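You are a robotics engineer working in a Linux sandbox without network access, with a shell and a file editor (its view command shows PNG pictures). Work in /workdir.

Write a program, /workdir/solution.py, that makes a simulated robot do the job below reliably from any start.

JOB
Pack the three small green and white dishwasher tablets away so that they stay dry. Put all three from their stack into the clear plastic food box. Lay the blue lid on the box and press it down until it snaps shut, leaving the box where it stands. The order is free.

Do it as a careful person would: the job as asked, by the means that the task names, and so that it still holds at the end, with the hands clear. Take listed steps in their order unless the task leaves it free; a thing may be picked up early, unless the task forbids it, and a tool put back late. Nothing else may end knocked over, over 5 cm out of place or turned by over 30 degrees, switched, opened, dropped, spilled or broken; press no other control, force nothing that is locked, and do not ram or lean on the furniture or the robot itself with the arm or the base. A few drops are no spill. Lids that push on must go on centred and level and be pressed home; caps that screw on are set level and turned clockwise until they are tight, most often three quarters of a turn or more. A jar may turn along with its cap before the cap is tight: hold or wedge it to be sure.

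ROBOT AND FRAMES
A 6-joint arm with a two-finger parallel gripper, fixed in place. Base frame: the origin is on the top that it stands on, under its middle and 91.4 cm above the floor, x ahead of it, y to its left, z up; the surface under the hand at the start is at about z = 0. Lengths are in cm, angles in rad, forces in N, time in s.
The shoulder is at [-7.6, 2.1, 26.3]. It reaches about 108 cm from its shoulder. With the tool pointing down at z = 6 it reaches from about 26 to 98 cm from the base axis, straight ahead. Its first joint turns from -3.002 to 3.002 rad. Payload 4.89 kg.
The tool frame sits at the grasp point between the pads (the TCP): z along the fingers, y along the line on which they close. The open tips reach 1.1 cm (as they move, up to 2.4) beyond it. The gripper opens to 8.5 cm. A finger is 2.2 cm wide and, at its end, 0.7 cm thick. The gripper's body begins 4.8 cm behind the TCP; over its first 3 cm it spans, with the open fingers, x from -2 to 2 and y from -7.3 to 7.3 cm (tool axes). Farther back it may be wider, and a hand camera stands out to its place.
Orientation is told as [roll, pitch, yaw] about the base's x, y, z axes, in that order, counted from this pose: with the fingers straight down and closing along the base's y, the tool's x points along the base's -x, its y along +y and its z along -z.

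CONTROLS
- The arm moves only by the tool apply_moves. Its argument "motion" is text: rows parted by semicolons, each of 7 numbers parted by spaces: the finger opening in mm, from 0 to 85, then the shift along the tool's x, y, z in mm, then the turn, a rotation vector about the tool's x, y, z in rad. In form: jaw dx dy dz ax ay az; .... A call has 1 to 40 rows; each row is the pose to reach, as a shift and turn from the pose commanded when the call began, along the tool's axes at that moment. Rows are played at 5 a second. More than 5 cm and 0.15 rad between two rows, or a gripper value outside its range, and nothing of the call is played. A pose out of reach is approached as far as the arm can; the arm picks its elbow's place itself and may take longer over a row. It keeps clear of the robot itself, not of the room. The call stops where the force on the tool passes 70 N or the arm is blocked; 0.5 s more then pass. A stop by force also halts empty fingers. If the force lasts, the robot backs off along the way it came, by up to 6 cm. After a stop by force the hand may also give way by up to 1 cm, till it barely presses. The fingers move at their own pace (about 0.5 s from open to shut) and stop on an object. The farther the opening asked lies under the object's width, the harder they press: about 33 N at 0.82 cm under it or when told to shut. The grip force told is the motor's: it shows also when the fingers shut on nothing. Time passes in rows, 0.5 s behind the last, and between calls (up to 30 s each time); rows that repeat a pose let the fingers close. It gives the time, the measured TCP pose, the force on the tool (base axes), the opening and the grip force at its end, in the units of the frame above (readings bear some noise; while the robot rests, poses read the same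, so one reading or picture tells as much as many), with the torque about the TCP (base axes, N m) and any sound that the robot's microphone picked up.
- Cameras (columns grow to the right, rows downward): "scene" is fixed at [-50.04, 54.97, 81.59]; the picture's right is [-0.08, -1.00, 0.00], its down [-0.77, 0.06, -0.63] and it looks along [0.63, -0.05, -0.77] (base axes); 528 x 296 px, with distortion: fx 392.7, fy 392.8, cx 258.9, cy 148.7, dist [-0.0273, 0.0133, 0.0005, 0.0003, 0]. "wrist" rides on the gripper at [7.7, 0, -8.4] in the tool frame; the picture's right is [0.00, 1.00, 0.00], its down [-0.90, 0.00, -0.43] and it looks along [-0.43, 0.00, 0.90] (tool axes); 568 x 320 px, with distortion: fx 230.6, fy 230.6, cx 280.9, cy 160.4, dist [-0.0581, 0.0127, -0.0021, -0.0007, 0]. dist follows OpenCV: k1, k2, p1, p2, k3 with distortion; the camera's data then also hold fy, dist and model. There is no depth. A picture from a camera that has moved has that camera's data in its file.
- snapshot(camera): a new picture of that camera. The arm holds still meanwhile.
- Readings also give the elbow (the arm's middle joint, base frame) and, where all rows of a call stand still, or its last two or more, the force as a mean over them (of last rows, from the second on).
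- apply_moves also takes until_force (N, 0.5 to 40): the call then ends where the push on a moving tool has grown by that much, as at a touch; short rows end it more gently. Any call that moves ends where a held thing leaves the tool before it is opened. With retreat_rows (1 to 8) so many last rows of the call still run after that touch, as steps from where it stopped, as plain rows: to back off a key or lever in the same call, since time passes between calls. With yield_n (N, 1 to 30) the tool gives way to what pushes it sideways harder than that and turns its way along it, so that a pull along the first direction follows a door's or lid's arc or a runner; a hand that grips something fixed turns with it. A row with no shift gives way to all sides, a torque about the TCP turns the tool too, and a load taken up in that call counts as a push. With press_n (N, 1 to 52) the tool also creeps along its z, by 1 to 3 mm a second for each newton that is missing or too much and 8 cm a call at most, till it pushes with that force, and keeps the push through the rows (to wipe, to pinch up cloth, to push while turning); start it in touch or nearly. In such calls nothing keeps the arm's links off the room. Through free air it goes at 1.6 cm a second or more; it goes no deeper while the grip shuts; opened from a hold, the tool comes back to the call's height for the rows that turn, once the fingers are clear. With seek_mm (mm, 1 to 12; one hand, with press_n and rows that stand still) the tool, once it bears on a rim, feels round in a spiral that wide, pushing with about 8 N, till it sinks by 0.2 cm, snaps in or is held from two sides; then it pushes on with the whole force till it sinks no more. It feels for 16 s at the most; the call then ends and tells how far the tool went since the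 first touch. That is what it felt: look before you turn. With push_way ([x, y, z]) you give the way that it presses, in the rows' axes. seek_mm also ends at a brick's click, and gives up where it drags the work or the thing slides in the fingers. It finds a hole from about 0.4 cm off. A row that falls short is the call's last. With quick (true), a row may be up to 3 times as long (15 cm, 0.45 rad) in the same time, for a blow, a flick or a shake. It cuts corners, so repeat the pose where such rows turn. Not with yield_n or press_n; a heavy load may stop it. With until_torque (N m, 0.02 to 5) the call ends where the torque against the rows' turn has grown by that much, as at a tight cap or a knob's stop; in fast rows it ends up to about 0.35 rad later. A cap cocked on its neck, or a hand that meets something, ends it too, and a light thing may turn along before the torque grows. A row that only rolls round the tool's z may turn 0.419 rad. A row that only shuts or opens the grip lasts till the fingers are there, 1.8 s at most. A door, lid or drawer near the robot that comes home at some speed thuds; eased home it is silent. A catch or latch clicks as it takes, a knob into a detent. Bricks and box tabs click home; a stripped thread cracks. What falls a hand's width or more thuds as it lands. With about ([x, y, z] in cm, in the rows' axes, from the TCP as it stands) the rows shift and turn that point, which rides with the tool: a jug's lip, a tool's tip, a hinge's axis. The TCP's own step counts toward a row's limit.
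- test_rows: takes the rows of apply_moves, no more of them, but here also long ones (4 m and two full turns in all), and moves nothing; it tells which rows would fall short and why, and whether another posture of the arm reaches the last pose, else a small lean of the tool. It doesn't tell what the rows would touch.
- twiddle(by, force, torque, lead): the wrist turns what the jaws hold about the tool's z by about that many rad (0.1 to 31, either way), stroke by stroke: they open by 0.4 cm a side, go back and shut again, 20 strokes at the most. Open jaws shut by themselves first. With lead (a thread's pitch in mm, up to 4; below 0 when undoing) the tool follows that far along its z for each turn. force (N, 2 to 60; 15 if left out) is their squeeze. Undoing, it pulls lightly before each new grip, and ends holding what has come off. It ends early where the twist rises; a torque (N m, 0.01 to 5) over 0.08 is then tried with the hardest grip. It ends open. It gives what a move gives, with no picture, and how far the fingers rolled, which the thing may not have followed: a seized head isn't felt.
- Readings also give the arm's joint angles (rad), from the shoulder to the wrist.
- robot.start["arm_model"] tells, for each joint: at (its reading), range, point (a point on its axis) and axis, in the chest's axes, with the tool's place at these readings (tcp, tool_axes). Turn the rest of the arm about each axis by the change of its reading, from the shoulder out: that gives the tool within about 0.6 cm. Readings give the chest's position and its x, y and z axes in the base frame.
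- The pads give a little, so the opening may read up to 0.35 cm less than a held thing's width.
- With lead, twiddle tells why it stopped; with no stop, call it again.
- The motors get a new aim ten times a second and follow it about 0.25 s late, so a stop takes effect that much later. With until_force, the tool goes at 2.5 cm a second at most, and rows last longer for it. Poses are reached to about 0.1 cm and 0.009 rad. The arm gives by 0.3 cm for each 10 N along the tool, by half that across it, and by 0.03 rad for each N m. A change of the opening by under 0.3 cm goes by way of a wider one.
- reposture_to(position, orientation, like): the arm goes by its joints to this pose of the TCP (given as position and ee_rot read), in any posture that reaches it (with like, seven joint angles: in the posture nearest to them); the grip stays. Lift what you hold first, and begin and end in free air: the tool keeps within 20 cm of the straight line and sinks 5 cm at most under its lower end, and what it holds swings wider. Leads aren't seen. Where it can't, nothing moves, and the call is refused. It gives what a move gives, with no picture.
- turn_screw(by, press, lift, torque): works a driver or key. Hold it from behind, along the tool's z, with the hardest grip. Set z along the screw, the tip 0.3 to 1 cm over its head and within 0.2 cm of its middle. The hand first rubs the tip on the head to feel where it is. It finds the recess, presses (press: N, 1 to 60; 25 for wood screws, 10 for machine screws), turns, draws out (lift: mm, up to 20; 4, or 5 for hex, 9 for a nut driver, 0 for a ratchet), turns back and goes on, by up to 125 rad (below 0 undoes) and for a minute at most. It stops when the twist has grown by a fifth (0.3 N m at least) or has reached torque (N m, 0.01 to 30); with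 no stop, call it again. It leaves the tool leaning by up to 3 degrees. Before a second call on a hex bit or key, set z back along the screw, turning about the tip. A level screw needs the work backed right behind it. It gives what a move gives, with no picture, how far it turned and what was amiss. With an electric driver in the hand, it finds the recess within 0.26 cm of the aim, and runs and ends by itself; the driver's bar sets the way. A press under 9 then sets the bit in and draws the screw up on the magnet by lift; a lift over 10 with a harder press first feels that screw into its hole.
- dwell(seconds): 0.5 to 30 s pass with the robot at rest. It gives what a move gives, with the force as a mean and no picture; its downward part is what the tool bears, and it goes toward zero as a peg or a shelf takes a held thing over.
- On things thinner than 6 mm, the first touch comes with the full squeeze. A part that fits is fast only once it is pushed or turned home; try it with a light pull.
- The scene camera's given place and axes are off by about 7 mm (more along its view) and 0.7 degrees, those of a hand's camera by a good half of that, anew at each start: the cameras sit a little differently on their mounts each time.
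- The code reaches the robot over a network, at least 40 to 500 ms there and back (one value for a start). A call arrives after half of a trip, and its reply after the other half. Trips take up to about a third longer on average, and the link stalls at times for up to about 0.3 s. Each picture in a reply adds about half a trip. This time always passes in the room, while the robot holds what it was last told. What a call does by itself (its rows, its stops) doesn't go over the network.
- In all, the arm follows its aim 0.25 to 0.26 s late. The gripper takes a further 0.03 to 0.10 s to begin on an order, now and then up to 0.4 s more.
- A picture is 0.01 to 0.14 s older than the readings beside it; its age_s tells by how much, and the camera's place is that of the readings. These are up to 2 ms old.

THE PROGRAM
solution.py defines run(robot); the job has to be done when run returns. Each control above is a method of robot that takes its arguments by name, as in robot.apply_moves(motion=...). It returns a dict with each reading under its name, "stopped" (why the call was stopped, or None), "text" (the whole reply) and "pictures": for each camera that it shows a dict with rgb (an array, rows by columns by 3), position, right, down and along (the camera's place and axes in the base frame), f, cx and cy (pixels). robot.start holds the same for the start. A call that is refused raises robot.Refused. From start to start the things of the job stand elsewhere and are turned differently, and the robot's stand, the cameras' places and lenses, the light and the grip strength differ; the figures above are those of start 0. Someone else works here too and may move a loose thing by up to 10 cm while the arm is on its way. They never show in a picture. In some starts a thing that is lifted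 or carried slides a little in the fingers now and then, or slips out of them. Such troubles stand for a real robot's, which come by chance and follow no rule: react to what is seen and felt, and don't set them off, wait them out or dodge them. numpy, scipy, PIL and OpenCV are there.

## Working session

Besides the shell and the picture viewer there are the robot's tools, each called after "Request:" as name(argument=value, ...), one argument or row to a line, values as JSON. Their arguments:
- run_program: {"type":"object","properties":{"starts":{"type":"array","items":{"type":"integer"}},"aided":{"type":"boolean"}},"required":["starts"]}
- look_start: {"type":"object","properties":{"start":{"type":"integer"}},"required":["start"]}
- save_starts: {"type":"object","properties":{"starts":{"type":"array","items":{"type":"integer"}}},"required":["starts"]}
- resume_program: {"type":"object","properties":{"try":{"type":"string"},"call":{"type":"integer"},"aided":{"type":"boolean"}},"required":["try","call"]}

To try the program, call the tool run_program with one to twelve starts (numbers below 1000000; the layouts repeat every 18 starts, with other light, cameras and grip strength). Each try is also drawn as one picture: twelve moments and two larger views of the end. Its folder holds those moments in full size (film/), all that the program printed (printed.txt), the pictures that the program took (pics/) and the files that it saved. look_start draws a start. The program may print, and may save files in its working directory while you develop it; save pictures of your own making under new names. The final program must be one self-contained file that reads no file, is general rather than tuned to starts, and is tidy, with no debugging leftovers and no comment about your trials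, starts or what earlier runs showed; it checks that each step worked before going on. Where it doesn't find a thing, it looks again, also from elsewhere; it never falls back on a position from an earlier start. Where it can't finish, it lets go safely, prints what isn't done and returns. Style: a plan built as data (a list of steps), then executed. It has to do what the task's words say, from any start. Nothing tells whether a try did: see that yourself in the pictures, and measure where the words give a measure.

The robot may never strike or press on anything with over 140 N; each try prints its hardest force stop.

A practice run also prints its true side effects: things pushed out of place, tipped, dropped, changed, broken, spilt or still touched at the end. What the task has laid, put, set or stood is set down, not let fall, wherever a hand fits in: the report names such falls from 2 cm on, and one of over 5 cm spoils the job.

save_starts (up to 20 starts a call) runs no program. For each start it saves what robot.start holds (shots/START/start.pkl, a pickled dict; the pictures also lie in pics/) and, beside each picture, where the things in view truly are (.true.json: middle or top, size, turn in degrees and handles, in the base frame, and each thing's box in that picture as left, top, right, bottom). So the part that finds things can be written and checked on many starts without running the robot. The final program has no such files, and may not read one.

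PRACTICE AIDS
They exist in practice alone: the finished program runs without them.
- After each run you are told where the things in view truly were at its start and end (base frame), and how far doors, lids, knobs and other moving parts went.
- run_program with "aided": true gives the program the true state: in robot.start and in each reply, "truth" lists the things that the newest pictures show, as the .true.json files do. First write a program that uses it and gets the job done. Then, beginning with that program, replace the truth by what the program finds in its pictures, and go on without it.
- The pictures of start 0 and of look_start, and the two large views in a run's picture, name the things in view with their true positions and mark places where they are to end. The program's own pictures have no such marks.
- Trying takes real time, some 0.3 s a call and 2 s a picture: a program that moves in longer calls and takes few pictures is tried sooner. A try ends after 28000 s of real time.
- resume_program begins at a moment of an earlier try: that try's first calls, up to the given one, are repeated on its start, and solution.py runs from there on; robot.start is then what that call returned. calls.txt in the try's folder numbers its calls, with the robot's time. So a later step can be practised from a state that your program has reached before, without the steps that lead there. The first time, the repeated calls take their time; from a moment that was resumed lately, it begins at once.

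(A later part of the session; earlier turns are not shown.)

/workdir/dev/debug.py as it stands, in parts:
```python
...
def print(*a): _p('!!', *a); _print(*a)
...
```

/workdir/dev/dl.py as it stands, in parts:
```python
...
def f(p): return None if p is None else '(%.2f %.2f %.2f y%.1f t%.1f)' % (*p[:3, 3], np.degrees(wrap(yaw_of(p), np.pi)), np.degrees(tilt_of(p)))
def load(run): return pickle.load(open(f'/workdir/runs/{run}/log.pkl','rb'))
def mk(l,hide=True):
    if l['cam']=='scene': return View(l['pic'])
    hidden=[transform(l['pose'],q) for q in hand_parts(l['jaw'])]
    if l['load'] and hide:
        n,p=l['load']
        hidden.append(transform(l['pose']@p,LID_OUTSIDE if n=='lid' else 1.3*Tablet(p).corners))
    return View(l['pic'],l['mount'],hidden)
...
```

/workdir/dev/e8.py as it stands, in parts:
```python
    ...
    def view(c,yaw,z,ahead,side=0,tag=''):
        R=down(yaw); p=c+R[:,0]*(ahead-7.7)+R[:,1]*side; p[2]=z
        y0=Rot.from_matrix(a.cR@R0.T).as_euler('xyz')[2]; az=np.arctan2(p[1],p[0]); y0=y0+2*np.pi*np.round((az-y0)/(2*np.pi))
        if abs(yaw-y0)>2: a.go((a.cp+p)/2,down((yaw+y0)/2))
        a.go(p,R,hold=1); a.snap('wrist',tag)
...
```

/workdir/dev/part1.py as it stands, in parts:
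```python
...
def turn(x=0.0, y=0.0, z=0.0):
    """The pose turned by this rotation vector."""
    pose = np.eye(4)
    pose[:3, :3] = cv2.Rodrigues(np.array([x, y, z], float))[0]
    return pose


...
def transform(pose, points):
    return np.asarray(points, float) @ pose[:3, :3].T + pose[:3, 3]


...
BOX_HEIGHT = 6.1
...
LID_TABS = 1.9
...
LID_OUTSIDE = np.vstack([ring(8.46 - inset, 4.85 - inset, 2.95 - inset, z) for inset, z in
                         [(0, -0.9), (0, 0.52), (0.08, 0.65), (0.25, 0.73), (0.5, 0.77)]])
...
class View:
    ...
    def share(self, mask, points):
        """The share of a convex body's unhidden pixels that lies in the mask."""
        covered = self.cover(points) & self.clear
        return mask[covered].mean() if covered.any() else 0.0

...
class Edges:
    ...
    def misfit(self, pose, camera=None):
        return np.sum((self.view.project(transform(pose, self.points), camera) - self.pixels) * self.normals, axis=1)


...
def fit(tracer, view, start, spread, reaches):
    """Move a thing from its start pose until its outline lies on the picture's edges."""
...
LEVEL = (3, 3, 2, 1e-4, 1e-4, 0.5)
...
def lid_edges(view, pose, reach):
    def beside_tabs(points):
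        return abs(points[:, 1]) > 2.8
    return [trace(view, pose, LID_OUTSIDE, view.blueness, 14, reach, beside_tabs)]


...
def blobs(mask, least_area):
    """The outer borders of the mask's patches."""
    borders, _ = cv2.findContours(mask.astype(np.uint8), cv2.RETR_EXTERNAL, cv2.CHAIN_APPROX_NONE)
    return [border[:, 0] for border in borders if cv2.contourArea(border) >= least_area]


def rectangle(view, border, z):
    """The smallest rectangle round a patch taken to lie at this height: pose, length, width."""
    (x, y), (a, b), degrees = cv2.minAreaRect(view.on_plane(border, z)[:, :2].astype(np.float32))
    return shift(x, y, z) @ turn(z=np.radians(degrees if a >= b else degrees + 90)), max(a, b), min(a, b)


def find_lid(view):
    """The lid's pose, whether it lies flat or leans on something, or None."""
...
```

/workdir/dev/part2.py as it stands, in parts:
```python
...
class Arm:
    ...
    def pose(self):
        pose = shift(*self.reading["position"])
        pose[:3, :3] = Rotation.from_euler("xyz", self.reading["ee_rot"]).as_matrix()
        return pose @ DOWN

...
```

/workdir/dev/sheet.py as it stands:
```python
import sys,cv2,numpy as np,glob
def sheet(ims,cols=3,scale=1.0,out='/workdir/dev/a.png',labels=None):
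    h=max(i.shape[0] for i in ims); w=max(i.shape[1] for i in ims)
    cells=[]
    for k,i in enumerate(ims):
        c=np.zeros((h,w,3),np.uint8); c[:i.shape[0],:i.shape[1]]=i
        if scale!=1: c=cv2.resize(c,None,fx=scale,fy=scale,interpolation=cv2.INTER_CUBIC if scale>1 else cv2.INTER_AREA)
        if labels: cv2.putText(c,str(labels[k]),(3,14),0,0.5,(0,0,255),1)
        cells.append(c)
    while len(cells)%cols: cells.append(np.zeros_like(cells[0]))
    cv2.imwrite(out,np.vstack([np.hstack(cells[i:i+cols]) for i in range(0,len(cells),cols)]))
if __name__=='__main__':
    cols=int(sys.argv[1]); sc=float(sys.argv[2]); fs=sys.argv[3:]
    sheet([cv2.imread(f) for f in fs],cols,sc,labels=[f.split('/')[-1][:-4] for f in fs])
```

```bash
cd /workdir/dev && cat part2.py | tail -n +421; cat debug.py; cat x5.py; cat dl.py
```

```text
        """Sets the tablet down. At the ends the hand leans inwards, to keep its knuckles off the rim."""
        self.check_box()
        slot = self.free_slot()
        frame = self.box @ shift(x=slot, z=BOX_FLOOR + TIP_OVER_FOOT) @ turn(y=-SLOT_LEAN * slot / SLOT_RANGE)
        down = min((side @ DOWN @ shift(z=-tip_reach(self.arm.width))
                    for side in both_ways(frame @ turn(z=np.pi / 2))), key=self.arm.awkwardness)
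        above = self.backed_off(down, self.arm.TRAVEL_HEIGHT)
        self.arm.travel(above)
        self.arm.settle(0.12)
        touched = (self.arm.move(down @ shift(z=-1.3), step=0.4, until_force=3)
                   or self.arm.move(down @ shift(z=0.5), step=0.08, until_force=1.5))
        if not touched or self.arm.pose[2, 3] > down[2, 3] + TABLET_SIZE[2] + 1.0:
            self.arm.move(above, step=2)
            raise Trouble("the tablet did not come down on the floor of the box")
        self.packed.append(Tablet(inv(self.box) @ self.let_go(), self.tablet.size))

    def pack_tablet(self, count):
        if not self.arm.load:
            self.check_box()
            if len(self.packed) >= count:
                return
            self.pick_up_tablet()
        self.put_in_box()

    # The lid

    def check_lid(self):
        """Finds the lid from right over its middle."""
        def over(lid):
            return self.viewpoints(lid, height=max(15.0, lid[2, 3] + 10), ahead=6)[0]
        return self.locate("lid", self.lid, self.see_lid, over)

    def lid_grip(self, lid):
        """The best way to take the lid at this pose: its cost, the grip and the lid's frame for it."""
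        options = []
        for grip, frame in product([BY_TAB, *BY_RIM], both_ways(lid)):
            hand = transform(frame @ grip.entry, hand_points(grip.opening))
            gap = min(room(hand, [(self.box, *BOX_HALF, BOX_HEIGHT - 0.3)]), hand[:, 2].min() + 0.4)
            strain = self.arm.awkwardness(at_height(frame @ grip.entry, self.arm.TRAVEL_HEIGHT))
            options.append((grip.cost + 20 * max(0.0, 0.6 - gap) + strain, grip, frame))
        return min(options, key=lambda option: option[0])

    def pick_up_lid(self):
        _, grip, frame = self.lid_grip(self.check_lid())
        above = self.backed_off(frame @ grip.entry, max(HOVER_HEIGHT, transform(frame, LID_BODY)[:, 2].max() + 5))
        self.arm.set_opening(grip.opening)
        self.arm.travel(above)
        if self.arm.move(frame @ grip.entry, step=0.4, until_force=3):
            self.arm.move(above, step=2)
            raise Trouble("the hand met something on its way to the lid")
        self.arm.settle()
        if grip is BY_TAB:
            self.ease_onto_tab(frame @ grip.pose)
        else:
            self.arm.move(frame @ grip.pose)
            self.arm.settle()
        self.arm.grasp("lid", self.arm.pose @ inv(grip.pose) if grip is BY_TAB else frame, grip.width)
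        self.grip = grip

    def ease_onto_tab(self, pinch):
        """The tab is thin, so the fingers nudge the lid and stay against it while they close slowly."""
        self.arm.move(pinch @ shift(x=0.15), step=0.12)
        openings = BY_TAB.opening - 0.35 * np.array([0, 1, 1, 2, 2, 3, 3])
        self.arm.play([self.arm.aim @ shift(x=0.04 * k) for k in range(len(openings))], openings)

    def carry_lid(self, place, watchful=True):
        """Lifts the lid no higher than the way requires, checks the grip and brings it just over this pose."""
        arm, load = self.arm, self.arm.load

        def raised(lid, headroom):
            return shift(z=max(1.0, headroom - transform(lid, LID_BODY)[:, 2].min())) @ lid

        def is_free(pose):
            body = np.vstack([transform(pose @ load.pose, LID_BODY), transform(pose, hand_points(arm.width))])
            return room(body, [(self.box, *BOX_HALF, BOX_HEIGHT)]) > 0
        low = [raised(lid, 1.0) @ inv(load.pose) for lid in (arm.aim @ load.pose, place)]
        headroom = 1.0 if is_standing(place) and all(map(is_free, arm.path(*low, 2, 0.2))) else BOX_HEIGHT + 2.5
        arm.move(raised(arm.aim @ load.pose, headroom) @ inv(load.pose), step=1)
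        if watchful:
            self.look()
        arm.move(raised(place, headroom) @ inv(load.pose), step=2.5)

    def clear_place(self):
        """A place for the held lid, by its first one, from which it can be taken by a tab."""
        def cost(place):
            return (self.lid_grip(place)[0] + self.arm.awkwardness(place @ inv(self.arm.load.pose))
                    + 0.1 * apart(place, self.lid_home))
        return min((side for out, angle in product((0, 3, 6), (-0.3, 0.3)) for side in
                    both_ways(self.arm.outward(self.lid_home) @ shift(x=out, z=LID_TABS) @ turn(z=angle))), key=cost)

    def hook_lid_on(self):
        load = self.arm.load

        def tool_pose(hook, box):
            return hook.lid_pose(box) @ inv(load.pose)

        def follow(hook):
            goal = tool_pose(hook, box)
            touched = self.arm.move(goal, step=hook.step, twist=0.011, until_force=hook.force)
            return touched, self.arm.pose[2, 3] - goal[2, 3]
        box = min(both_ways(self.box), key=lambda side: self.arm.awkwardness(tool_pose(SEAT, side)))
        self.carry_lid(OVER_THE_END.lid_pose(box))
        self.look()
        self.arm.move(tool_pose(OVER_THE_END, box), step=1, twist=0.05)
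        self.arm.settle()
        self.arm.sounds = ""
        hooked = all(follow(hook)[1] < 0.6 for hook in HOOK_ON) and follow(SEAT)[0]
        self.look()
        lid = self.arm.pose @ load.pose
        if not ("snap" in self.arm.sounds or hooked and lid[2, 3] < BOX_HEIGHT + 0.7):
            raise Trouble("the lid did not come down over the box's rim")
        self.lid = self.let_go()
        if not is_seated(self.check_lid()):
            raise Trouble("the lid does not sit level on the box")

    def lay_lid(self):
        """A lid that cannot be taken from the counter by a tab is first stood where it can."""
        if self.unsure and is_seated(self.check_lid()):
            return
        if not (is_standing(self.lid) and self.lid_grip(self.lid)[1] is BY_TAB):
            self.pick_up_lid()
            self.put_back()
        self.check_box()
        self.pick_up_lid()
        self.hook_lid_on()

    def press_lid(self):
        if self.unsure:
            self.lay_lid()
        self.arm.set_opening(0.0)
        for along, force in ((0, 20), (0, 35), (5, 30), (-5, 30)):
            tips = levelled(self.lid, BOX_HEIGHT + LID_PANEL) @ shift(x=along)
            touch = min((side @ DOWN @ shift(z=-tip_reach(0)) for side in both_ways(tips @ turn(z=np.pi / 2))),
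                        key=self.arm.awkwardness)
            self.arm.move(shift(z=1.5) @ touch, shift(z=0.6) @ touch, step=2)
            self.arm.move(shift(z=-1.8) @ touch, step=0.07, until_force=force)
            self.arm.move(shift(z=1.5) @ touch, step=1)
            if "snap" in self.arm.sounds:
                break
        if "snap" not in self.arm.sounds:
            raise Trouble("no snap was heard")
        if not is_seated(self.check_lid()):
            raise Trouble("the lid does not sit level on the box")

    # Letting go

    def let_go(self):
        """Opens the fingers, backs away and gives the pose at which the load was left."""
        place = self.arm.pose @ self.arm.load.pose
        by_tab = self.arm.load.name == "lid" and self.grip is BY_TAB
        self.arm.release()
        free = self.arm.aim @ shift(x=-0.4 * by_tab)
        self.arm.move(free, self.backed_off(free, self.arm.TRAVEL_HEIGHT + 1), step=1.5)
        return place

    def put_back(self):
        """Sets the load down: a tablet where it was taken from, the lid on a clear place."""
        load = self.arm.load
        place = self.clear_place() if load.name == "lid" else load.origin
        down = place @ inv(load.pose)
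        if load.name == "lid":
            self.carry_lid(place, watchful=False)
            self.lid = place
        else:
            self.arm.travel(at_height(down, self.arm.TRAVEL_HEIGHT))
        if not self.arm.move(shift(z=0.8) @ down, step=0.4, until_force=2):
            self.arm.move(shift(z=-0.3) @ down, step=0.1, until_force=1.5)
        self.let_go()

    def recover(self):
        """After a mishap a held lid is set down, and an empty hand begins its search from high up."""
        if self.arm.load and self.arm.load.name == "lid":
            self.put_back()
        if not self.arm.load:
            self.unsure = True
            self.arm.rise(20)

    def withdraw(self):
        if self.arm.load:
            self.put_back()
        self.arm.rise(25)


# ------------------------------------------------------------------------------------ the plan


@dataclass
class Step:
    goal: str
    act: Callable
    tries: int


def make_plan(job):
    return [
        Step("find the lid and line up the hand's camera on it", job.line_up_camera, 4),
        *[Step(f"put tablet {count} of {TABLETS} into the box", partial(job.pack_tablet, count), 6)
          for count in range(1, TABLETS + 1)],
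        Step("lay the lid on the box", job.lay_lid, 10),
        Step("press the lid until it snaps shut", job.press_lid, 4),
    ]


def carry_out(step, job):
    for attempt in range(step.tries):
        try:
            if attempt:
                job.recover()
            step.act()
        except (Trouble, job.robot.Refused) as trouble:
            print(f"While trying to {step.goal}: {trouble}.")
        else:
            return True
    return False


def run(robot):
    job = Job(robot)
    plan = make_plan(job)
    while plan and carry_out(plan[0], job):
        plan.pop(0)
    last = Step("let go and move the hand clear", job.withdraw, 3)
    if not carry_out(last, job):
        plan.append(last)
    print("Not done: " + "; ".join(step.goal for step in plan) if plan else "The tablets are packed and the lid is shut.")


# ---- development only
import pickle, sys
_LOG = []
def _f(p): return None if p is None else '(%.2f %.2f %.2f y%.1f t%.1f)' % (*p[:3, 3], np.degrees(wrap(yaw_of(p), np.pi)), np.degrees(tilt_of(p)))
def _tr(r): return ' | '.join('%s %s %s t%s' % (t['name'][:4], t['centre'], t.get('yaw'), t.get('tilt')) for t in r.get('truth') or [] if 'centre' in t and t['name'] in ('lid', 'food box', 'dishwasher tablet') and t.get('yaw') is not None)
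_out = []
def _p(*a): _out.append(' '.join(str(x) for x in a))
class _Robot:
    def __init__(s, robot): s.r = robot; s.start = robot.start; s.Refused = robot.Refused; s.n = 0; s.pics = 0
    def apply_moves(s, **k):
        r = s.r.apply_moves(**k); s.n += 1; s.last = r
        fr = sys._getframe(1); names = []
        while fr and len(names) < 5: names.append(fr.f_code.co_name); fr = fr.f_back
        extra = [x for x in r if 'reach' in x or x == 'heard']
        _p(s.n, 't%.0f' % r['t'], '<'.join(names[1:4]), k['motion'].count(';') + 1, 'rows', k.get('until_force', ''), r['position'], r['ee_rot'], r['wrist_force'], r['gripper_width'], r['gripper_force'], (r['stopped'] or '')[:60], [(x, r[x]) for x in extra] or '')
        return r
    def snapshot(s, **k):
        r = s.r.snapshot(**k); s.n += 1
        job = _JOB[0]
        _LOG.append(dict(n=s.n, cam=k['camera'], pic=r['pictures'][k['camera']], pose=job.arm.pose, jaw=job.arm.width, mount=job.mount, truth=r.get('truth'), load=job.arm.load and (job.arm.load.name, job.arm.load.pose.copy())))
        _p(s.n, 'PIC', len(_LOG) - 1, k['camera'], _tr(r))
        return r
_JOB = []
def _wrap(name, show):
    inner = getattr(Job, name)
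    def outer(self, *a):
        r = inner(self, *a); _p('    ', name, show(self, r)); return r
    setattr(Job, name, outer)
_wrap('see_lid', lambda j, r: _f(r))
_wrap('see_box', lambda j, r: _f(r))
_wrap('see_tablet', lambda j, r: [_f(t.pose) + str(t.size) for t in j.loose])
_wrap('check_box', lambda j, r: [_f(t.pose) for t in j.packed])
_wrap('free_slot', lambda j, r: r)
_wrap('measure_held_lid', lambda j, r: (np.round(to_vector(DOWN @ j.arm.load.pose), 3).tolist(), _f(j.arm.pose @ j.arm.load.pose)))
_wrap('line_up_camera', lambda j, r: np.round(to_vector(j.mount) * [1, 1, 1, 57, 57, 57], 2))
_init = Job.__init__
def _new_init(self, robot): _init(self, robot); _JOB[:] = [self]
Job.__init__ = _new_init
_run = run
_print = print
def print(*a): _p('!!', *a); _print(*a)
def run(robot):
    _LOG.clear(); _out.clear()
    try: _run(_Robot(robot))
    finally:
        pickle.dump(_LOG, open('log.pkl', 'wb')); open('trace.txt', 'w').write('\n'.join(_out) + '\n')


# practice only: open the fingers in mid-carry to rehearse recoveries
import random
_play = Arm.play
_DROP = {'left': DROPS}
def _dropping(self, poses, openings, until_force=None):
    job = _JOB[0]
    if self.load and self.load.name == WHAT and _DROP['left'] and until_force is None and job.box is not None:
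        rng = _DROP.setdefault('rng', random.Random(int(abs(self.robot.start['position'][1]) * 1000 + self.robot.start['pictures']['wrist']['f'] * 100) + SEED))
        want = _DROP.setdefault('want', rng.uniform(*RANGE))
        d = [apart(p @ self.load.pose, job.box) for p in poses]
        k = next((i for i, x in enumerate(d) if x < want and poses[i][2, 3] > 8), None)
        if k is not None and len(poses) > 2 and max(d) - min(d) > 1:
            _DROP['left'] -= 1; del _DROP['want']
            _p('!! DROP at %.1f from the box' % d[k])
            poses = poses[:k + 1] + [poses[k]] * 3
            self.reading = self.robot.apply_moves(motion="; ".join(" ".join(f"{v:.5f}" for v in np.r_[10 * (o if i < k else self.width + 0.8), to_vector(inv(self.aim) @ p) * [10, 10, 10, 1, 1, 1]]) for i, (p, o) in enumerate(zip(poses, [self.opening] * 99))))
            self.aim = poses[-1]; self.opening = self.width
            name, self.load = self.load.name, None
            raise Trouble(f"the {name} is no longer in the fingers")
    return _play(self, poses, openings, until_force)
Arm.play = _dropping
import sys,pickle,time,glob; sys.path.insert(0,'/workdir/dev')
import importlib.util, types
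src=open('/workdir/dev/part1.py').read()+open('/workdir/dev/part2.py').read()
exec(compile(src,'sol','exec'))
from sheet import sheet
def f(p): return None if p is None else '(%.2f %.2f %.2f y%.1f t%.1f)' % (*p[:3, 3], np.degrees(wrap(yaw_of(p), np.pi)), np.degrees(tilt_of(p)))
def load(run): return pickle.load(open(f'/workdir/runs/{run}/log.pkl','rb'))
def mk(l,hide=True):
    if l['cam']=='scene': return View(l['pic'])
    hidden=[transform(l['pose'],q) for q in hand_parts(l['jaw'])]
    if l['load'] and hide:
        n,p=l['load']
        hidden.append(transform(l['pose']@p,LID_OUTSIDE if n=='lid' else 1.3*Tablet(p).corners))
    return View(l['pic'],l['mount'],hidden)
def img(l,v=None):
    im=np.array(l['pic']['rgb'])[:,:,::-1].copy()
    if v is not None:
        c,_=cv2.findContours((~v.clear).astype(np.uint8),cv2.RETR_LIST,cv2.CHAIN_APPROX_NONE); cv2.drawContours(im,c,-1,(0,255,255),1)
    return im
def true(l,name):
    return [shift(*t['centre'])@turn(z=np.radians(t['yaw'])) for t in l['truth'] or [] if t['name']==name and 'centre' in t and t.get('yaw') is not None]
if __name__=='__main__':
    L=load(sys.argv[1]); ids=[int(a) for a in sys.argv[2:]]
    sheet([img(L[i],mk(L[i])) for i in ids],min(3,len(ids)),labels=ids)
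```

```bash
cd /workdir/dev && ls ../runs | tail -8 && python3 - <<'E'
from dl import *
for run in ('022_start10','022_start11','022_start16','022_start14'):
    L=load(run)
    for i,l in enumerate(L):
        t=[t for t in l['truth'] or [] if t['name']=='lid']
        if t and l['cam']=='wrist' and not l['load'] and (t[0].get('tilt') or 0)>3: print(run,i,t[0].get('centre'),t[0].get('yaw'),t[0].get('tilt'), f(l['pose']))
print(t)
E
python3 dl.py 022_start16 23 24 25 26 27 28
```

```text
021_start17
021_start7
021_start8
021_start9
022_start10
022_start11
022_start14
022_start16
022_start10 23 [3.2, 73.6, 5.1] -80.0 22 (2.72 88.04 21.98 y1.5 t0.2)
022_start10 24 [3.2, 73.6, 5.1] -80.0 22 (5.03 73.66 15.16 y7.0 t0.3)
022_start10 25 [3.2, 73.6, 5.1] -80.0 22 (5.01 73.80 15.13 y7.0 t0.3)
022_start10 29 [7.4, 70.7, 3.8] -55.0 40 (2.84 87.52 21.93 y1.4 t0.0)
022_start10 30 [7.4, 70.7, 3.8] -55.0 40 (8.93 71.36 14.95 y35.5 t0.4)
022_start10 31 [7.4, 70.7, 3.8] -55.0 40 (8.92 71.62 14.92 y35.4 t0.3)
022_start10 32 [7.3, 70.7, 3.8] -55.0 40 (9.20 70.66 21.92 y-1.5 t0.2)
022_start10 33 [7.3, 70.7, 3.8] -55.0 40 (5.54 69.38 15.00 y35.5 t0.0)
022_start10 34 [7.3, 70.7, 3.8] -55.0 40 (5.92 69.63 15.02 y35.4 t0.0)
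022_start10 35 [10.4, 77.0, 0.8] -25.0 180 (8.60 70.58 21.89 y-1.0 t0.1)
022_start10 36 [10.4, 77.0, 0.8] -25.0 180 (11.17 78.45 15.05 y64.8 t0.3)
022_start10 37 [10.4, 77.0, 0.8] -25.0 180 (11.19 78.54 14.93 y64.8 t0.3)
022_start10 41 [9.7, 75.5, 0.8] -25.0 180 (11.50 76.53 21.98 y-3.1 t0.2)
022_start10 42 [9.7, 75.5, 0.8] -25.0 180 (10.42 77.15 15.04 y64.8 t0.2)
022_start10 43 [9.7, 75.5, 0.8] -25.0 180 (10.41 77.03 15.03 y64.9 t0.1)
022_start10 44 [9.1, 74.4, 0.8] -26.0 180 (11.02 75.43 22.06 y-2.7 t0.1)
022_start10 45 [9.1, 74.4, 0.8] -26.0 180 (9.82 76.06 15.00 y64.1 t0.4)
022_start10 46 [9.1, 74.4, 0.8] -26.0 180 (9.84 75.96 15.00 y64.2 t0.3)
022_start11 25 [1.9, 72.4, 3.8] 10.0 40 (2.93 76.18 22.20 y3.5 t0.2)
022_start11 26 [1.9, 72.4, 3.8] 10.0 40 (1.49 73.28 14.93 y-78.9 t0.3)
022_start11 27 [1.9, 72.4, 3.8] 10.0 40 (1.65 74.14 14.88 y-79.3 t0.3)
022_start11 33 [-0.2, 70.9, 4.1] -165.0 46 (3.14 88.61 22.03 y0.9 t0.2)
022_start11 34 [-0.2, 70.9, 4.1] -165.0 46 (0.32 69.33 15.09 y-75.1 t0.3)
022_start11 35 [-0.2, 70.9, 4.1] -165.0 46 (0.46 68.47 15.02 y-74.5 t0.3)
022_start11 36 [-0.7, 71.8, 3.8] -165.0 40 (-0.92 70.11 22.28 y4.7 t0.2)
022_start11 37 [-0.7, 71.8, 3.8] -165.0 40 (0.19 69.39 15.03 y-74.2 t0.1)
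022_start11 38 [-0.7, 71.8, 3.8] -165.0 40 (-0.24 70.02 14.95 y-75.1 t0.1)
022_start16 20 [-0.3, 56.7, 6.3] 6.0 13 (2.69 82.98 22.02 y1.2 t0.2)
022_start16 21 [-0.3, 56.7, 6.3] 6.0 13 (-0.43 58.35 16.13 y-84.0 t0.3)
022_start16 22 [-0.3, 56.7, 6.3] 6.0 13 (-0.50 58.41 16.28 y-84.1 t0.3)
022_start16 23 [-0.9, 60.2, 4.0] 11.0 44 (-1.58 56.57 21.97 y6.1 t0.3)
022_start16 24 [-0.9, 60.2, 4.0] 11.0 44 (0.91 56.86 22.00 y6.2 t0.2)
022_start16 25 [-0.9, 60.2, 4.0] 11.0 44 (-1.60 62.27 14.99 y-78.9 t0.2)
022_start16 26 [-0.9, 60.2, 4.0] 11.0 44 (-1.20 62.78 14.90 y-79.8 t0.2)
022_start16 27 [-0.9, 60.4, 3.9] 10.0 42 (-2.43 60.35 21.95 y6.4 t0.0)
022_start16 28 [-0.9, 60.4, 3.9] 10.0 42 (-0.21 58.02 14.95 y-80.3 t0.2)
022_start16 29 [-0.9, 60.4, 3.9] 10.0 42 (-0.49 57.96 14.95 y-80.2 t0.2)
022_start16 30 [-1.2, 60.3, 3.9] 11.0 43 (-2.05 59.39 21.98 y6.4 t0.2)
022_start16 31 [-1.2, 60.3, 3.9] 11.0 43 (-0.85 58.57 14.97 y-79.4 t0.2)
022_start16 32 [-1.2, 60.3, 3.9] 11.0 43 (-0.73 57.91 14.99 y-79.3 t0.2)
022_start16 33 [-1.6, 60.1, 4.0] 12.0 43 (-2.39 59.35 21.98 y6.7 t0.1)
022_start16 34 [-1.6, 60.1, 4.0] 12.0 43 (-0.89 57.56 15.03 y-77.3 t0.2)
022_start16 35 [-1.6, 60.1, 4.0] 12.0 43 (-1.07 57.66 15.00 y-78.2 t0.3)
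022_start16 36 [-2.2, 59.0, 4.1] 16.0 46 (-2.77 59.00 21.99 y7.2 t0.3)
022_start16 37 [-2.2, 59.0, 4.1] 16.0 46 (-1.39 56.43 14.98 y-73.4 t0.2)
022_start16 38 [-2.2, 59.0, 4.1] 16.0 46 (-1.39 56.43 14.98 y-74.3 t0.1)
022_start16 39 [-1.4, 59.4, 4.1] 14.0 45 (-0.59 58.16 22.06 y8.1 t0.2)
022_start16 40 [-1.4, 59.4, 4.1] 14.0 45 (-1.59 60.43 14.92 y-79.3 t0.3)
022_start16 41 [-1.4, 59.4, 4.1] 14.0 45 (-3.14 57.82 22.04 y7.7 t0.2)
022_start16 42 [-1.4, 59.4, 4.1] 14.0 45 (-3.56 63.20 28.03 y7.0 t0.2)
022_start16 43 [-1.4, 59.4, 4.1] 14.0 45 (-0.72 56.70 15.07 y-75.3 t0.1)
022_start16 44 [-1.4, 59.4, 4.1] 14.0 45 (-0.82 56.76 15.02 y-75.7 t0.1)
022_start16 45 [-2.2, 59.0, 4.1] 18.0 46 (-2.55 58.22 21.90 y7.2 t0.2)
022_start16 46 [-2.2, 59.0, 4.1] 18.0 46 (-1.50 56.47 14.94 y-69.6 t0.1)
022_start16 47 [-2.2, 59.0, 4.1] 18.0 46 (-1.44 56.56 14.95 y-71.9 t0.1)
022_start16 48 [-1.5, 59.1, 4.1] 14.0 46 (-0.71 58.23 22.02 y7.6 t0.4)
022_start16 49 [-1.5, 59.1, 4.1] 14.0 46 (-1.75 60.03 14.99 y-79.4 t0.2)
022_start16 50 [-1.5, 59.1, 4.1] 14.0 46 (-3.24 57.85 21.97 y7.5 t0.1)
022_start16 51 [-1.5, 59.1, 4.1] 14.0 46 (-0.31 56.57 15.01 y-74.7 t0.1)
022_start16 52 [-1.5, 59.1, 4.1] 14.0 46 (-0.81 56.39 14.99 y-75.9 t0.1)
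022_start14 21 [49.3, 52.6, 6.9] -92.0 16 (62.80 66.01 22.10 y-41.8 t0.3)
022_start14 22 [49.3, 52.6, 6.9] -92.0 16 (51.06 52.46 17.17 y-5.1 t0.1)
022_start14 23 [49.3, 52.6, 6.9] -92.0 16 (51.07 52.46 16.94 y-4.6 t0.2)
022_start14 24 [49.2, 53.0, 6.8] -93.0 16 (48.25 53.48 21.97 y-39.1 t0.3)
022_start14 25 [49.2, 53.0, 6.8] -93.0 16 (50.93 52.81 16.70 y-5.3 t0.3)
022_start14 26 [49.2, 53.0, 6.8] -93.0 16 (50.94 52.85 16.79 y-5.3 t0.3)
022_start14 30 [54.4, 53.6, 3.8] -80.0 40 (62.53 65.82 21.93 y-41.6 t0.3)
022_start14 31 [54.4, 53.6, 3.8] -80.0 40 (56.18 53.94 15.07 y10.2 t0.3)
022_start14 32 [54.4, 53.6, 3.8] -80.0 40 (56.95 53.52 15.06 y9.2 t0.2)
022_start14 33 [54.2, 53.6, 3.8] -79.0 40 (53.68 54.24 21.96 y-42.1 t0.1)
022_start14 34 [54.2, 53.6, 3.8] -79.0 40 (56.10 53.98 15.00 y10.1 t0.3)
022_start14 35 [54.2, 53.6, 3.8] -79.0 40 (55.67 52.47 22.01 y-42.2 t0.0)
022_start14 36 [54.2, 53.6, 3.8] -79.0 40 (52.54 53.41 14.98 y10.8 t0.3)
022_start14 37 [54.2, 53.6, 3.8] -79.0 40 (52.53 53.31 14.97 y10.7 t0.2)
[{'name': 'lid', 'centre': [46.4, 49.9, 5.9], 'size': [17.0, 9.8, 1.7], 'yaw': -90.0, 'tilt': 0, 'foot_top_z': [5.1, 6.8]}]
```

View /workdir/dev/a.png

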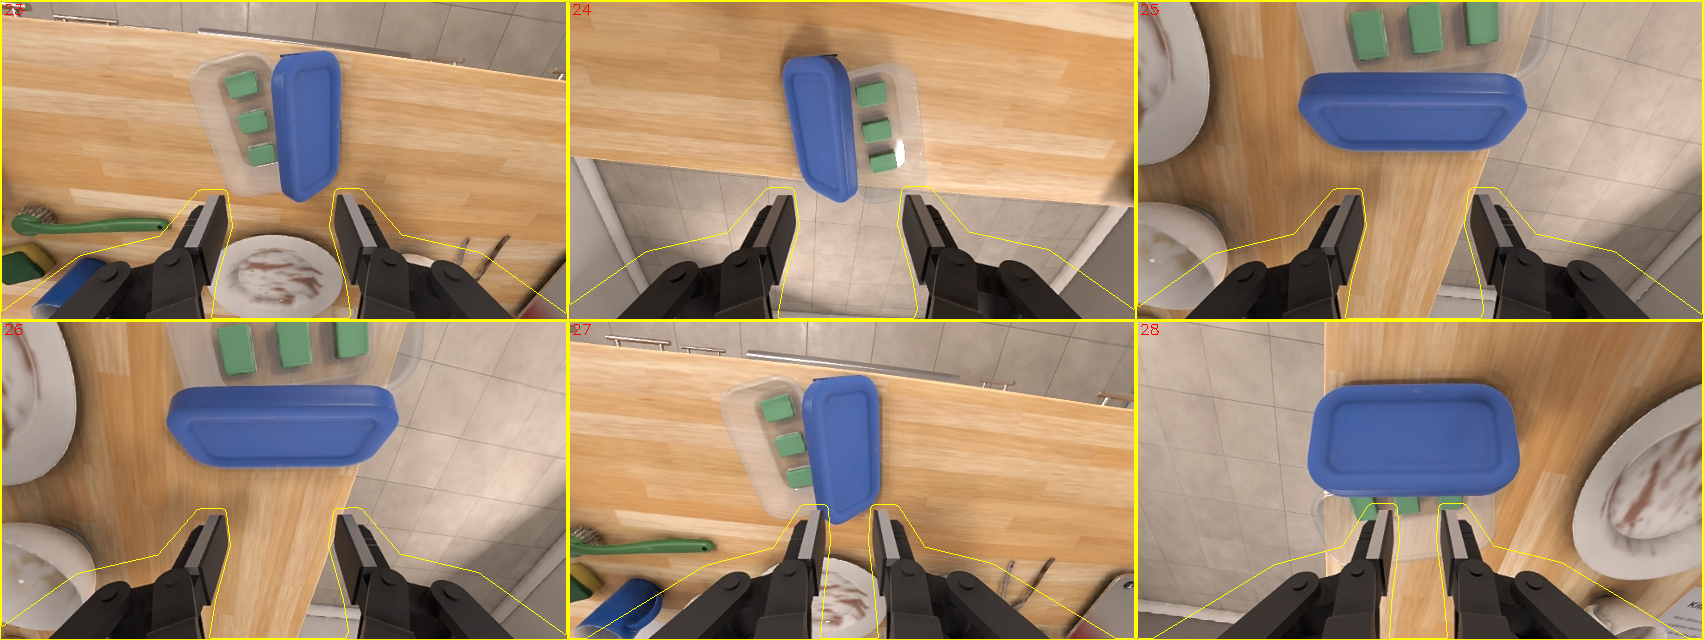

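```bash
cd /workdir/dev && cat > t_lean.py <<'E'
from dl import *
TIPPED = (3, 3, 3, 0.4, 0.4, 0.5)
def find_lid2(view, verbose=False):
    fits = []
    for border in blobs(view.is_blue & view.clear, 300):
        for z, roll, spread in ((LID_TABS,0,LEVEL),(BOX_HEIGHT,0,LEVEL),(4,0,TIPPED),(4,0.7,TIPPED),(4,-0.7,TIPPED)):
            start, length, width = rectangle(view, border, z)
            if not (11 < length < 23 and 4 < width < 15): continue
            found = fit(lid_edges, view, start @ turn(x=roll), spread, (20, 14, 8, 5, 3, 2, 2))
            blue = view.share(view.is_blue, transform(found.pose, LID_OUTSIDE))
            e=lid_edges(view,found.pose,3)[0]
            if verbose: print('      ',z,roll,f(found.pose),'%.2f %.2f %.2f low %.2f rms %.2f'%(found.match,found.seen,blue,transform(found.pose,LID_OUTSIDE)[:,2].min(),np.sqrt(np.mean(e.misfit(found.pose)**2)) if len(e.points) else -1))
            if found.match > 0.7 and found.seen > 0.55 and blue > 0.75 and -1 < found.pose[2, 3] < 11:
                fits.append((found.match + 0.03 * (spread is LEVEL), found.pose))
    return max(fits, key=lambda entry: entry[0])[1] if fits else None
if __name__=='__main__':
  for run,ids in (('022_start10',[23,24,29,30,35,36]),('022_start11',[25,26,33,34]),('022_start16',[20,21,23,25,28]),('022_start14',[21,22,30,31,36])):
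    L=load(run)
    for i in ids:
        l=L[i]; t=[t for t in l['truth'] or [] if t['name']=='lid'][0]
        v=mk(l)
        print(run,i,t['centre'],t['yaw'],t['tilt'],'old',f(find_lid(v)))
        print('    new',f(find_lid2(v,True)))
E
python3 t_lean.py
```

```text
022_start10 23 [3.2, 73.6, 5.1] -80.0 22 old (3.25 73.58 5.16 y-83.1 t21.6)
       1.9 0 (3.47 72.00 5.76 y-78.4 t0.0) 0.50 1.00 0.95 low 4.86 rms 1.51
       6.1 0 (3.42 72.24 5.98 y-79.1 t0.0) 0.57 1.00 0.94 low 5.08 rms 1.46
       4 0 (3.25 73.59 5.17 y-83.1 t21.7) 1.00 1.00 0.96 low 1.08 rms 0.11
       4 0.7 (3.25 73.59 5.16 y-83.1 t21.7) 1.00 1.00 0.96 low 1.08 rms 0.10
       4 -0.7 (3.25 73.59 5.16 y-83.1 t21.7) 1.00 1.00 0.96 low 1.08 rms 0.10
    new (3.25 73.59 5.17 y-83.1 t21.7)
022_start10 24 [3.2, 73.6, 5.1] -80.0 22 old (3.28 73.60 5.13 y-83.3 t22.6)
       1.9 0 (3.39 72.91 4.32 y-79.4 t0.0) 0.57 0.96 0.94 low 3.42 rms 1.16
       6.1 0 (3.39 72.91 4.32 y-79.4 t0.0) 0.57 0.96 0.94 low 3.42 rms 1.16
       4 0 (3.28 73.60 5.14 y-83.3 t22.6) 0.98 0.91 0.97 low 0.94 rms 0.29
       4 0.7 (3.28 73.60 5.14 y-83.3 t22.6) 0.98 0.91 0.97 low 0.94 rms 0.27
       4 -0.7 (3.28 73.60 5.13 y-83.3 t22.6) 0.97 0.91 0.97 low 0.94 rms 0.28
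    new (3.28 73.60 5.14 y-83.3 t22.6)
022_start10 29 [7.4, 70.7, 3.8] -55.0 40 old (7.56 70.53 3.49 y-54.5 t38.1)
       1.9 0 (8.96 67.61 -0.85 y-55.7 t0.0) 0.73 1.00 0.96 low -1.75 rms 1.05
       6.1 0 (8.96 67.62 -0.83 y-55.7 t0.0) 0.72 1.00 0.96 low -1.73 rms 1.06
       4 0 (7.43 70.74 3.87 y-54.2 t39.7) 1.00 1.00 0.96 low -0.01 rms 0.12
       4 0.7 (7.44 70.73 3.87 y-54.2 t39.7) 1.00 1.00 0.96 low -0.01 rms 0.12
       4 -0.7 (8.18 69.08 0.06 y-56.9 t18.6) 0.73 1.00 0.95 low -2.74 rms 1.15
    new (7.43 70.74 3.87 y-54.2 t39.7)
022_start10 30 [7.4, 70.7, 3.8] -55.0 40 old (7.61 70.75 3.23 y-55.0 t37.9)
       1.9 0 (8.65 71.97 -4.64 y-54.9 t0.0) 0.67 1.00 0.98 low -5.54 rms 1.04
       6.1 0 (5.89 69.50 3.45 y-54.9 t0.0) 0.46 1.00 0.64 low 2.55 rms 0.39
       4 0 (7.53 70.63 3.78 y-54.8 t39.6) 1.00 1.00 0.95 low -0.02 rms 0.16
       4 0.7 (7.53 70.63 3.78 y-54.8 t39.6) 1.00 1.00 0.95 low -0.02 rms 0.16
       4 -0.7 (6.92 70.24 1.36 y-54.7 t63.3) 0.70 1.00 0.96 low -3.39 rms 1.13
    new (7.53 70.63 3.78 y-54.8 t39.6)
022_start10 35 [10.4, 77.0, 0.8] -25.0 180 old (10.42 76.90 1.33 y-25.3 t0.0)
       1.9 0 (10.42 76.90 1.32 y-25.3 t0.0) 1.00 1.00 0.95 low 0.42 rms 0.29
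       6.1 0 (10.42 76.90 1.33 y-25.3 t0.0) 1.00 1.00 0.95 low 0.43 rms 0.30
       4 0 (10.37 76.91 1.33 y-25.5 t2.3) 1.00 1.00 0.95 low 0.10 rms 0.19
       4 0.7 (10.37 76.91 1.34 y-25.5 t2.2) 1.00 1.00 0.95 low 0.11 rms 0.20
       4 -0.7 (10.37 76.91 1.33 y-25.4 t2.3) 1.00 1.00 0.95 low 0.10 rms 0.19
    new (10.42 76.90 1.32 y-25.3 t0.0)
022_start10 36 [10.4, 77.0, 0.8] -25.0 180 old (10.41 76.95 1.17 y-25.3 t0.0)
       1.9 0 (10.41 76.95 1.17 y-25.3 t0.0) 1.00 1.00 0.97 low 0.27 rms 0.15
       6.1 0 (10.41 76.95 1.17 y-25.3 t0.0) 1.00 1.00 0.97 low 0.27 rms 0.15
       4 0 (10.41 76.93 1.12 y-25.2 t1.4) 1.00 1.00 0.97 low 0.07 rms 0.13
       4 0.7 (10.42 76.93 1.12 y-25.2 t1.3) 1.00 1.00 0.97 low 0.09 rms 0.12
       4 -0.7 (10.22 76.60 1.24 y-25.4 t30.9) 0.74 1.00 0.96 low -2.05 rms 1.23
    new (10.41 76.95 1.17 y-25.3 t0.0)
022_start11 25 [1.9, 72.4, 3.8] 10.0 40 old (1.80 71.72 0.85 y10.8 t0.0)
       1.9 0 (1.80 71.72 0.86 y10.8 t0.0) 0.83 1.00 0.98 low -0.04 rms 0.93
       6.1 0 (1.80 71.72 0.86 y10.8 t0.0) 0.83 1.00 0.98 low -0.04 rms 0.92
       4 0 (1.99 72.48 3.66 y10.2 t38.6) 1.00 0.93 0.98 low -0.11 rms 0.16
       4 0.7 (1.90 71.70 1.09 y10.6 t6.1) 0.81 1.00 0.98 low -0.44 rms 0.87
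       4 -0.7 (1.99 72.49 3.69 y10.2 t38.8) 1.00 0.93 0.98 low -0.10 rms 0.17
    new (1.99 72.48 3.66 y10.2 t38.6)
022_start11 26 [1.9, 72.4, 3.8] 10.0 40 old (1.91 72.58 3.42 y10.3 t38.6)
       1.9 0 (1.57 75.05 -6.00 y10.5 t0.0) 0.68 1.00 0.98 low -6.90 rms 0.95
       6.1 0 (2.35 70.35 3.58 y10.6 t0.0) 0.46 1.00 0.61 low 2.68 rms 0.42
       4 0 (1.97 72.49 3.74 y10.6 t39.5) 1.00 1.00 0.97 low -0.04 rms 0.20
       4 0.7 (2.05 71.94 1.20 y10.3 t69.0) 0.69 1.00 0.97 low -3.66 rms 1.21
       4 -0.7 (1.96 72.49 3.74 y10.3 t39.4) 1.00 1.00 0.97 low -0.05 rms 0.19
    new (1.97 72.49 3.74 y10.6 t39.5)
022_start11 33 [-0.2, 70.9, 4.1] -165.0 46 old (-0.05 71.07 4.52 y15.2 t18.5)
       1.9 0 (-0.12 72.53 7.05 y15.8 t0.0) 0.72 0.95 0.90 low 6.15 rms 1.09
       6.1 0 (-0.12 72.53 7.05 y15.8 t0.0) 0.72 0.95 0.90 low 6.15 rms 1.09
       4 0 (-0.00 71.00 4.30 y15.2 t22.1) 0.87 1.00 0.98 low 1.53 rms 0.84
       4 0.7 (0.01 71.00 4.18 y15.3 t26.2) 0.89 1.00 0.98 low 1.11 rms 0.80
       4 -0.7 (-0.13 70.94 4.04 y15.5 t41.5) 1.00 1.00 0.98 low 0.15 rms 0.21
    new (-0.13 70.94 4.04 y15.5 t41.5)
022_start11 34 [-0.2, 70.9, 4.1] -165.0 46 old (0.05 70.13 2.99 y15.5 t12.7)
       1.9 0 (0.43 70.29 3.76 y15.4 t0.0) 0.79 1.00 0.97 low 2.86 rms 0.90
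       6.1 0 (0.43 70.29 3.77 y15.4 t0.0) 0.80 1.00 0.97 low 2.87 rms 0.89
       4 0 (-0.21 70.96 4.07 y15.3 t45.0) 1.00 1.00 0.99 low -0.02 rms 0.19
       4 0.7 (0.06 70.13 2.99 y15.4 t12.9) 0.85 1.00 0.99 low 1.00 rms 0.88
       4 -0.7 (-0.21 70.97 4.07 y15.3 t45.0) 1.00 1.00 0.99 low -0.02 rms 0.19
    new (-0.21 70.96 4.07 y15.3 t45.0)
022_start16 20 [-0.3, 56.7, 6.3] 6.0 13 old (-0.31 56.75 6.21 y6.0 t14.2)
       1.9 0 (-0.20 56.24 4.87 y6.1 t0.0) 0.67 0.72 0.98 low 3.97 rms 0.34
       6.1 0 (-2.42 60.50 10.11 y6.4 t0.0) 0.86 0.42 0.95 low 9.21 rms 0.72
       4 0 (-0.31 56.75 6.21 y6.0 t14.2) 0.99 0.60 0.97 low 4.13 rms 0.16
       4 0.7 (-0.31 56.75 6.21 y6.0 t14.3) 0.99 0.60 0.97 low 4.12 rms 0.16
       4 -0.7 (-0.39 64.37 12.21 y-70.0 t36.0) 0.29 0.90 0.98 low 6.32 rms 1.39
    new (-0.31 56.75 6.21 y6.0 t14.2)
022_start16 21 [-0.3, 56.7, 6.3] 6.0 13 old (-0.32 56.78 6.32 y6.1 t13.2)
       1.9 0 (-0.32 56.81 5.22 y6.1 t0.0) 0.75 1.00 0.98 low 4.32 rms 1.09
       6.1 0 (-0.30 56.81 5.22 y6.1 t0.0) 0.74 1.00 0.98 low 4.32 rms 1.09
       4 0 (-0.32 56.78 6.32 y6.1 t13.3) 0.99 1.00 0.97 low 4.33 rms 0.25
       4 0.7 (-0.32 56.78 6.32 y6.1 t13.3) 0.99 1.00 0.97 low 4.33 rms 0.25
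       4 -0.7 (-0.32 56.78 6.32 y6.1 t13.3) 0.99 1.00 0.97 low 4.33 rms 0.25
    new (-0.32 56.78 6.32 y6.1 t13.3)
022_start16 23 [-0.9, 60.2, 4.0] 11.0 44 old None
       1.9 0 (-0.51 60.46 -3.77 y10.5 t0.0) 0.79 1.00 0.97 low -4.67 rms 0.98
       6.1 0 (-0.52 60.46 -3.77 y10.5 t0.0) 0.80 1.00 0.97 low -4.67 rms 0.98
       4 0 (-0.96 60.25 3.91 y11.0 t43.1) 1.00 1.00 0.95 low -0.09 rms 0.15
       4 0.7 (-0.95 59.50 0.80 y16.8 t44.9) 0.74 1.00 0.95 low -4.03 rms 0.92
       4 -0.7 (-0.96 60.25 3.91 y11.0 t43.1) 1.00 1.00 0.95 low -0.09 rms 0.15
    new (-0.96 60.25 3.91 y11.0 t43.1)
022_start16 25 [-0.9, 60.2, 4.0] 11.0 44 old (-0.94 61.16 -0.10 y10.4 t31.1)
       1.9 0 (-1.13 62.02 -5.51 y10.6 t0.0) 0.68 1.00 0.98 low -6.41 rms 0.98
       6.1 0 (-0.80 59.08 6.10 y10.8 t0.0) 0.00 0.00 0.52 low 5.20 rms -1.00
       4 0 (-1.00 60.24 3.95 y10.7 t43.4) 1.00 1.00 0.96 low -0.04 rms 0.12
       4 0.7 (-0.83 59.42 1.54 y11.0 t65.6) 0.67 1.00 0.96 low -3.27 rms 1.31
       4 -0.7 (-1.00 60.24 3.94 y10.6 t43.4) 1.00 1.00 0.96 low -0.04 rms 0.12
    new (-1.00 60.24 3.95 y10.7 t43.4)
022_start16 28 [-0.9, 60.4, 3.9] 10.0 42 old (-0.80 59.66 2.79 y10.3 t13.3)
       1.9 0 (-0.39 59.75 3.47 y10.3 t0.0) 0.75 1.00 0.96 low 2.57 rms 0.95
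       6.1 0 (-1.21 59.59 3.46 y10.4 t0.0) 0.73 1.00 0.97 low 2.56 rms 1.05
       4 0 (-0.98 60.43 3.91 y10.5 t41.6) 1.00 1.00 0.98 low -0.01 rms 0.16
       4 0.7 (-0.79 59.67 2.78 y10.3 t13.9) 0.82 1.00 0.99 low 0.70 rms 0.89
       4 -0.7 (-0.99 60.44 3.91 y10.5 t41.7) 1.00 1.00 0.98 low -0.00 rms 0.16
    new (-0.98 60.43 3.91 y10.5 t41.6)
022_start14 21 [49.3, 52.6, 6.9] -92.0 16 old (49.37 52.62 7.02 y85.2 t15.5)
       6.1 0 (49.55 52.99 7.85 y83.3 t0.0) 0.66 1.00 0.97 low 6.95 rms 1.32
       4 0 (49.37 52.62 7.02 y85.2 t15.5) 1.00 1.00 0.96 low 4.09 rms 0.14
       4 0.7 (49.37 52.62 7.02 y85.2 t15.6) 1.00 1.00 0.96 low 4.09 rms 0.14
       4 -0.7 (49.37 52.62 7.02 y85.2 t15.5) 1.00 1.00 0.96 low 4.09 rms 0.14
    new (49.37 52.62 7.02 y85.2 t15.5)
022_start14 22 [49.3, 52.6, 6.9] -92.0 16 old (49.33 52.61 6.82 y85.5 t15.7)
       1.9 0 (49.32 51.80 5.80 y88.7 t0.0) 0.55 1.00 0.98 low 4.90 rms 1.56
       6.1 0 (49.32 51.78 5.83 y88.8 t0.0) 0.56 0.98 0.98 low 4.93 rms 1.55
       4 0 (49.33 52.61 6.83 y85.5 t15.8) 0.99 0.94 0.97 low 3.79 rms 0.21
       4 0.7 (49.33 52.61 6.83 y85.5 t15.8) 0.99 0.94 0.97 low 3.79 rms 0.22
       4 -0.7 (49.33 52.61 6.83 y85.5 t15.8) 1.00 0.93 0.97 low 3.79 rms 0.19
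    new (49.33 52.61 6.83 y85.5 t15.8)
022_start14 30 [54.4, 53.6, 3.8] -80.0 40 old (54.48 53.60 3.93 y-79.7 t39.4)
       1.9 0 (53.93 52.41 2.60 y-80.7 t0.0) 0.72 1.00 0.95 low 1.70 rms 1.03
       6.1 0 (53.94 52.39 2.61 y-80.7 t0.0) 0.72 1.00 0.95 low 1.71 rms 1.03
       4 0 (54.48 53.61 3.94 y-79.6 t39.5) 1.00 1.00 0.96 low 0.06 rms 0.15
       4 0.7 (54.48 53.62 3.95 y-79.6 t39.5) 1.00 1.00 0.96 low 0.06 rms 0.15
       4 -0.7 (54.48 53.62 3.94 y-79.7 t39.5) 1.00 1.00 0.96 low 0.06 rms 0.15
    new (54.48 53.61 3.94 y-79.6 t39.5)
022_start14 31 [54.4, 53.6, 3.8] -80.0 40 old (55.23 53.28 0.57 y-80.9 t29.1)
       1.9 0 (56.01 53.36 -4.34 y-80.4 t0.0) 0.71 1.00 0.98 low -5.24 rms 1.08
       6.1 0 (52.60 53.26 3.36 y-80.3 t0.0) 0.45 1.00 0.66 low 2.46 rms 0.35
       4 0 (54.48 53.57 3.75 y-80.4 t39.3) 1.00 1.00 0.96 low -0.03 rms 0.18
       4 0.7 (54.48 53.57 3.75 y-80.4 t39.3) 1.00 1.00 0.96 low -0.03 rms 0.19
       4 -0.7 (53.75 53.47 1.36 y-79.1 t61.3) 0.72 1.00 0.97 low -3.41 rms 1.09
    new (54.48 53.57 3.75 y-80.4 t39.3)
022_start14 36 [54.2, 53.6, 3.8] -79.0 40 old (54.20 53.60 3.77 y-79.3 t37.9)
       1.9 0 (53.74 53.01 3.77 y-79.1 t0.0) 0.77 0.85 0.96 low 2.87 rms 0.91
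       6.1 0 (53.74 53.00 3.78 y-79.1 t0.0) 0.77 0.85 0.96 low 2.88 rms 0.91
       4 0 (54.22 53.60 3.80 y-79.4 t38.6) 1.00 0.86 0.97 low 0.04 rms 0.17
       4 0.7 (54.22 53.60 3.80 y-79.4 t38.6) 1.00 0.86 0.97 low 0.04 rms 0.17
       4 -0.7 (54.22 53.60 3.80 y-79.4 t38.6) 1.00 0.86 0.97 low 0.03 rms 0.17
    new (54.22 53.60 3.80 y-79.4 t38.6)
```

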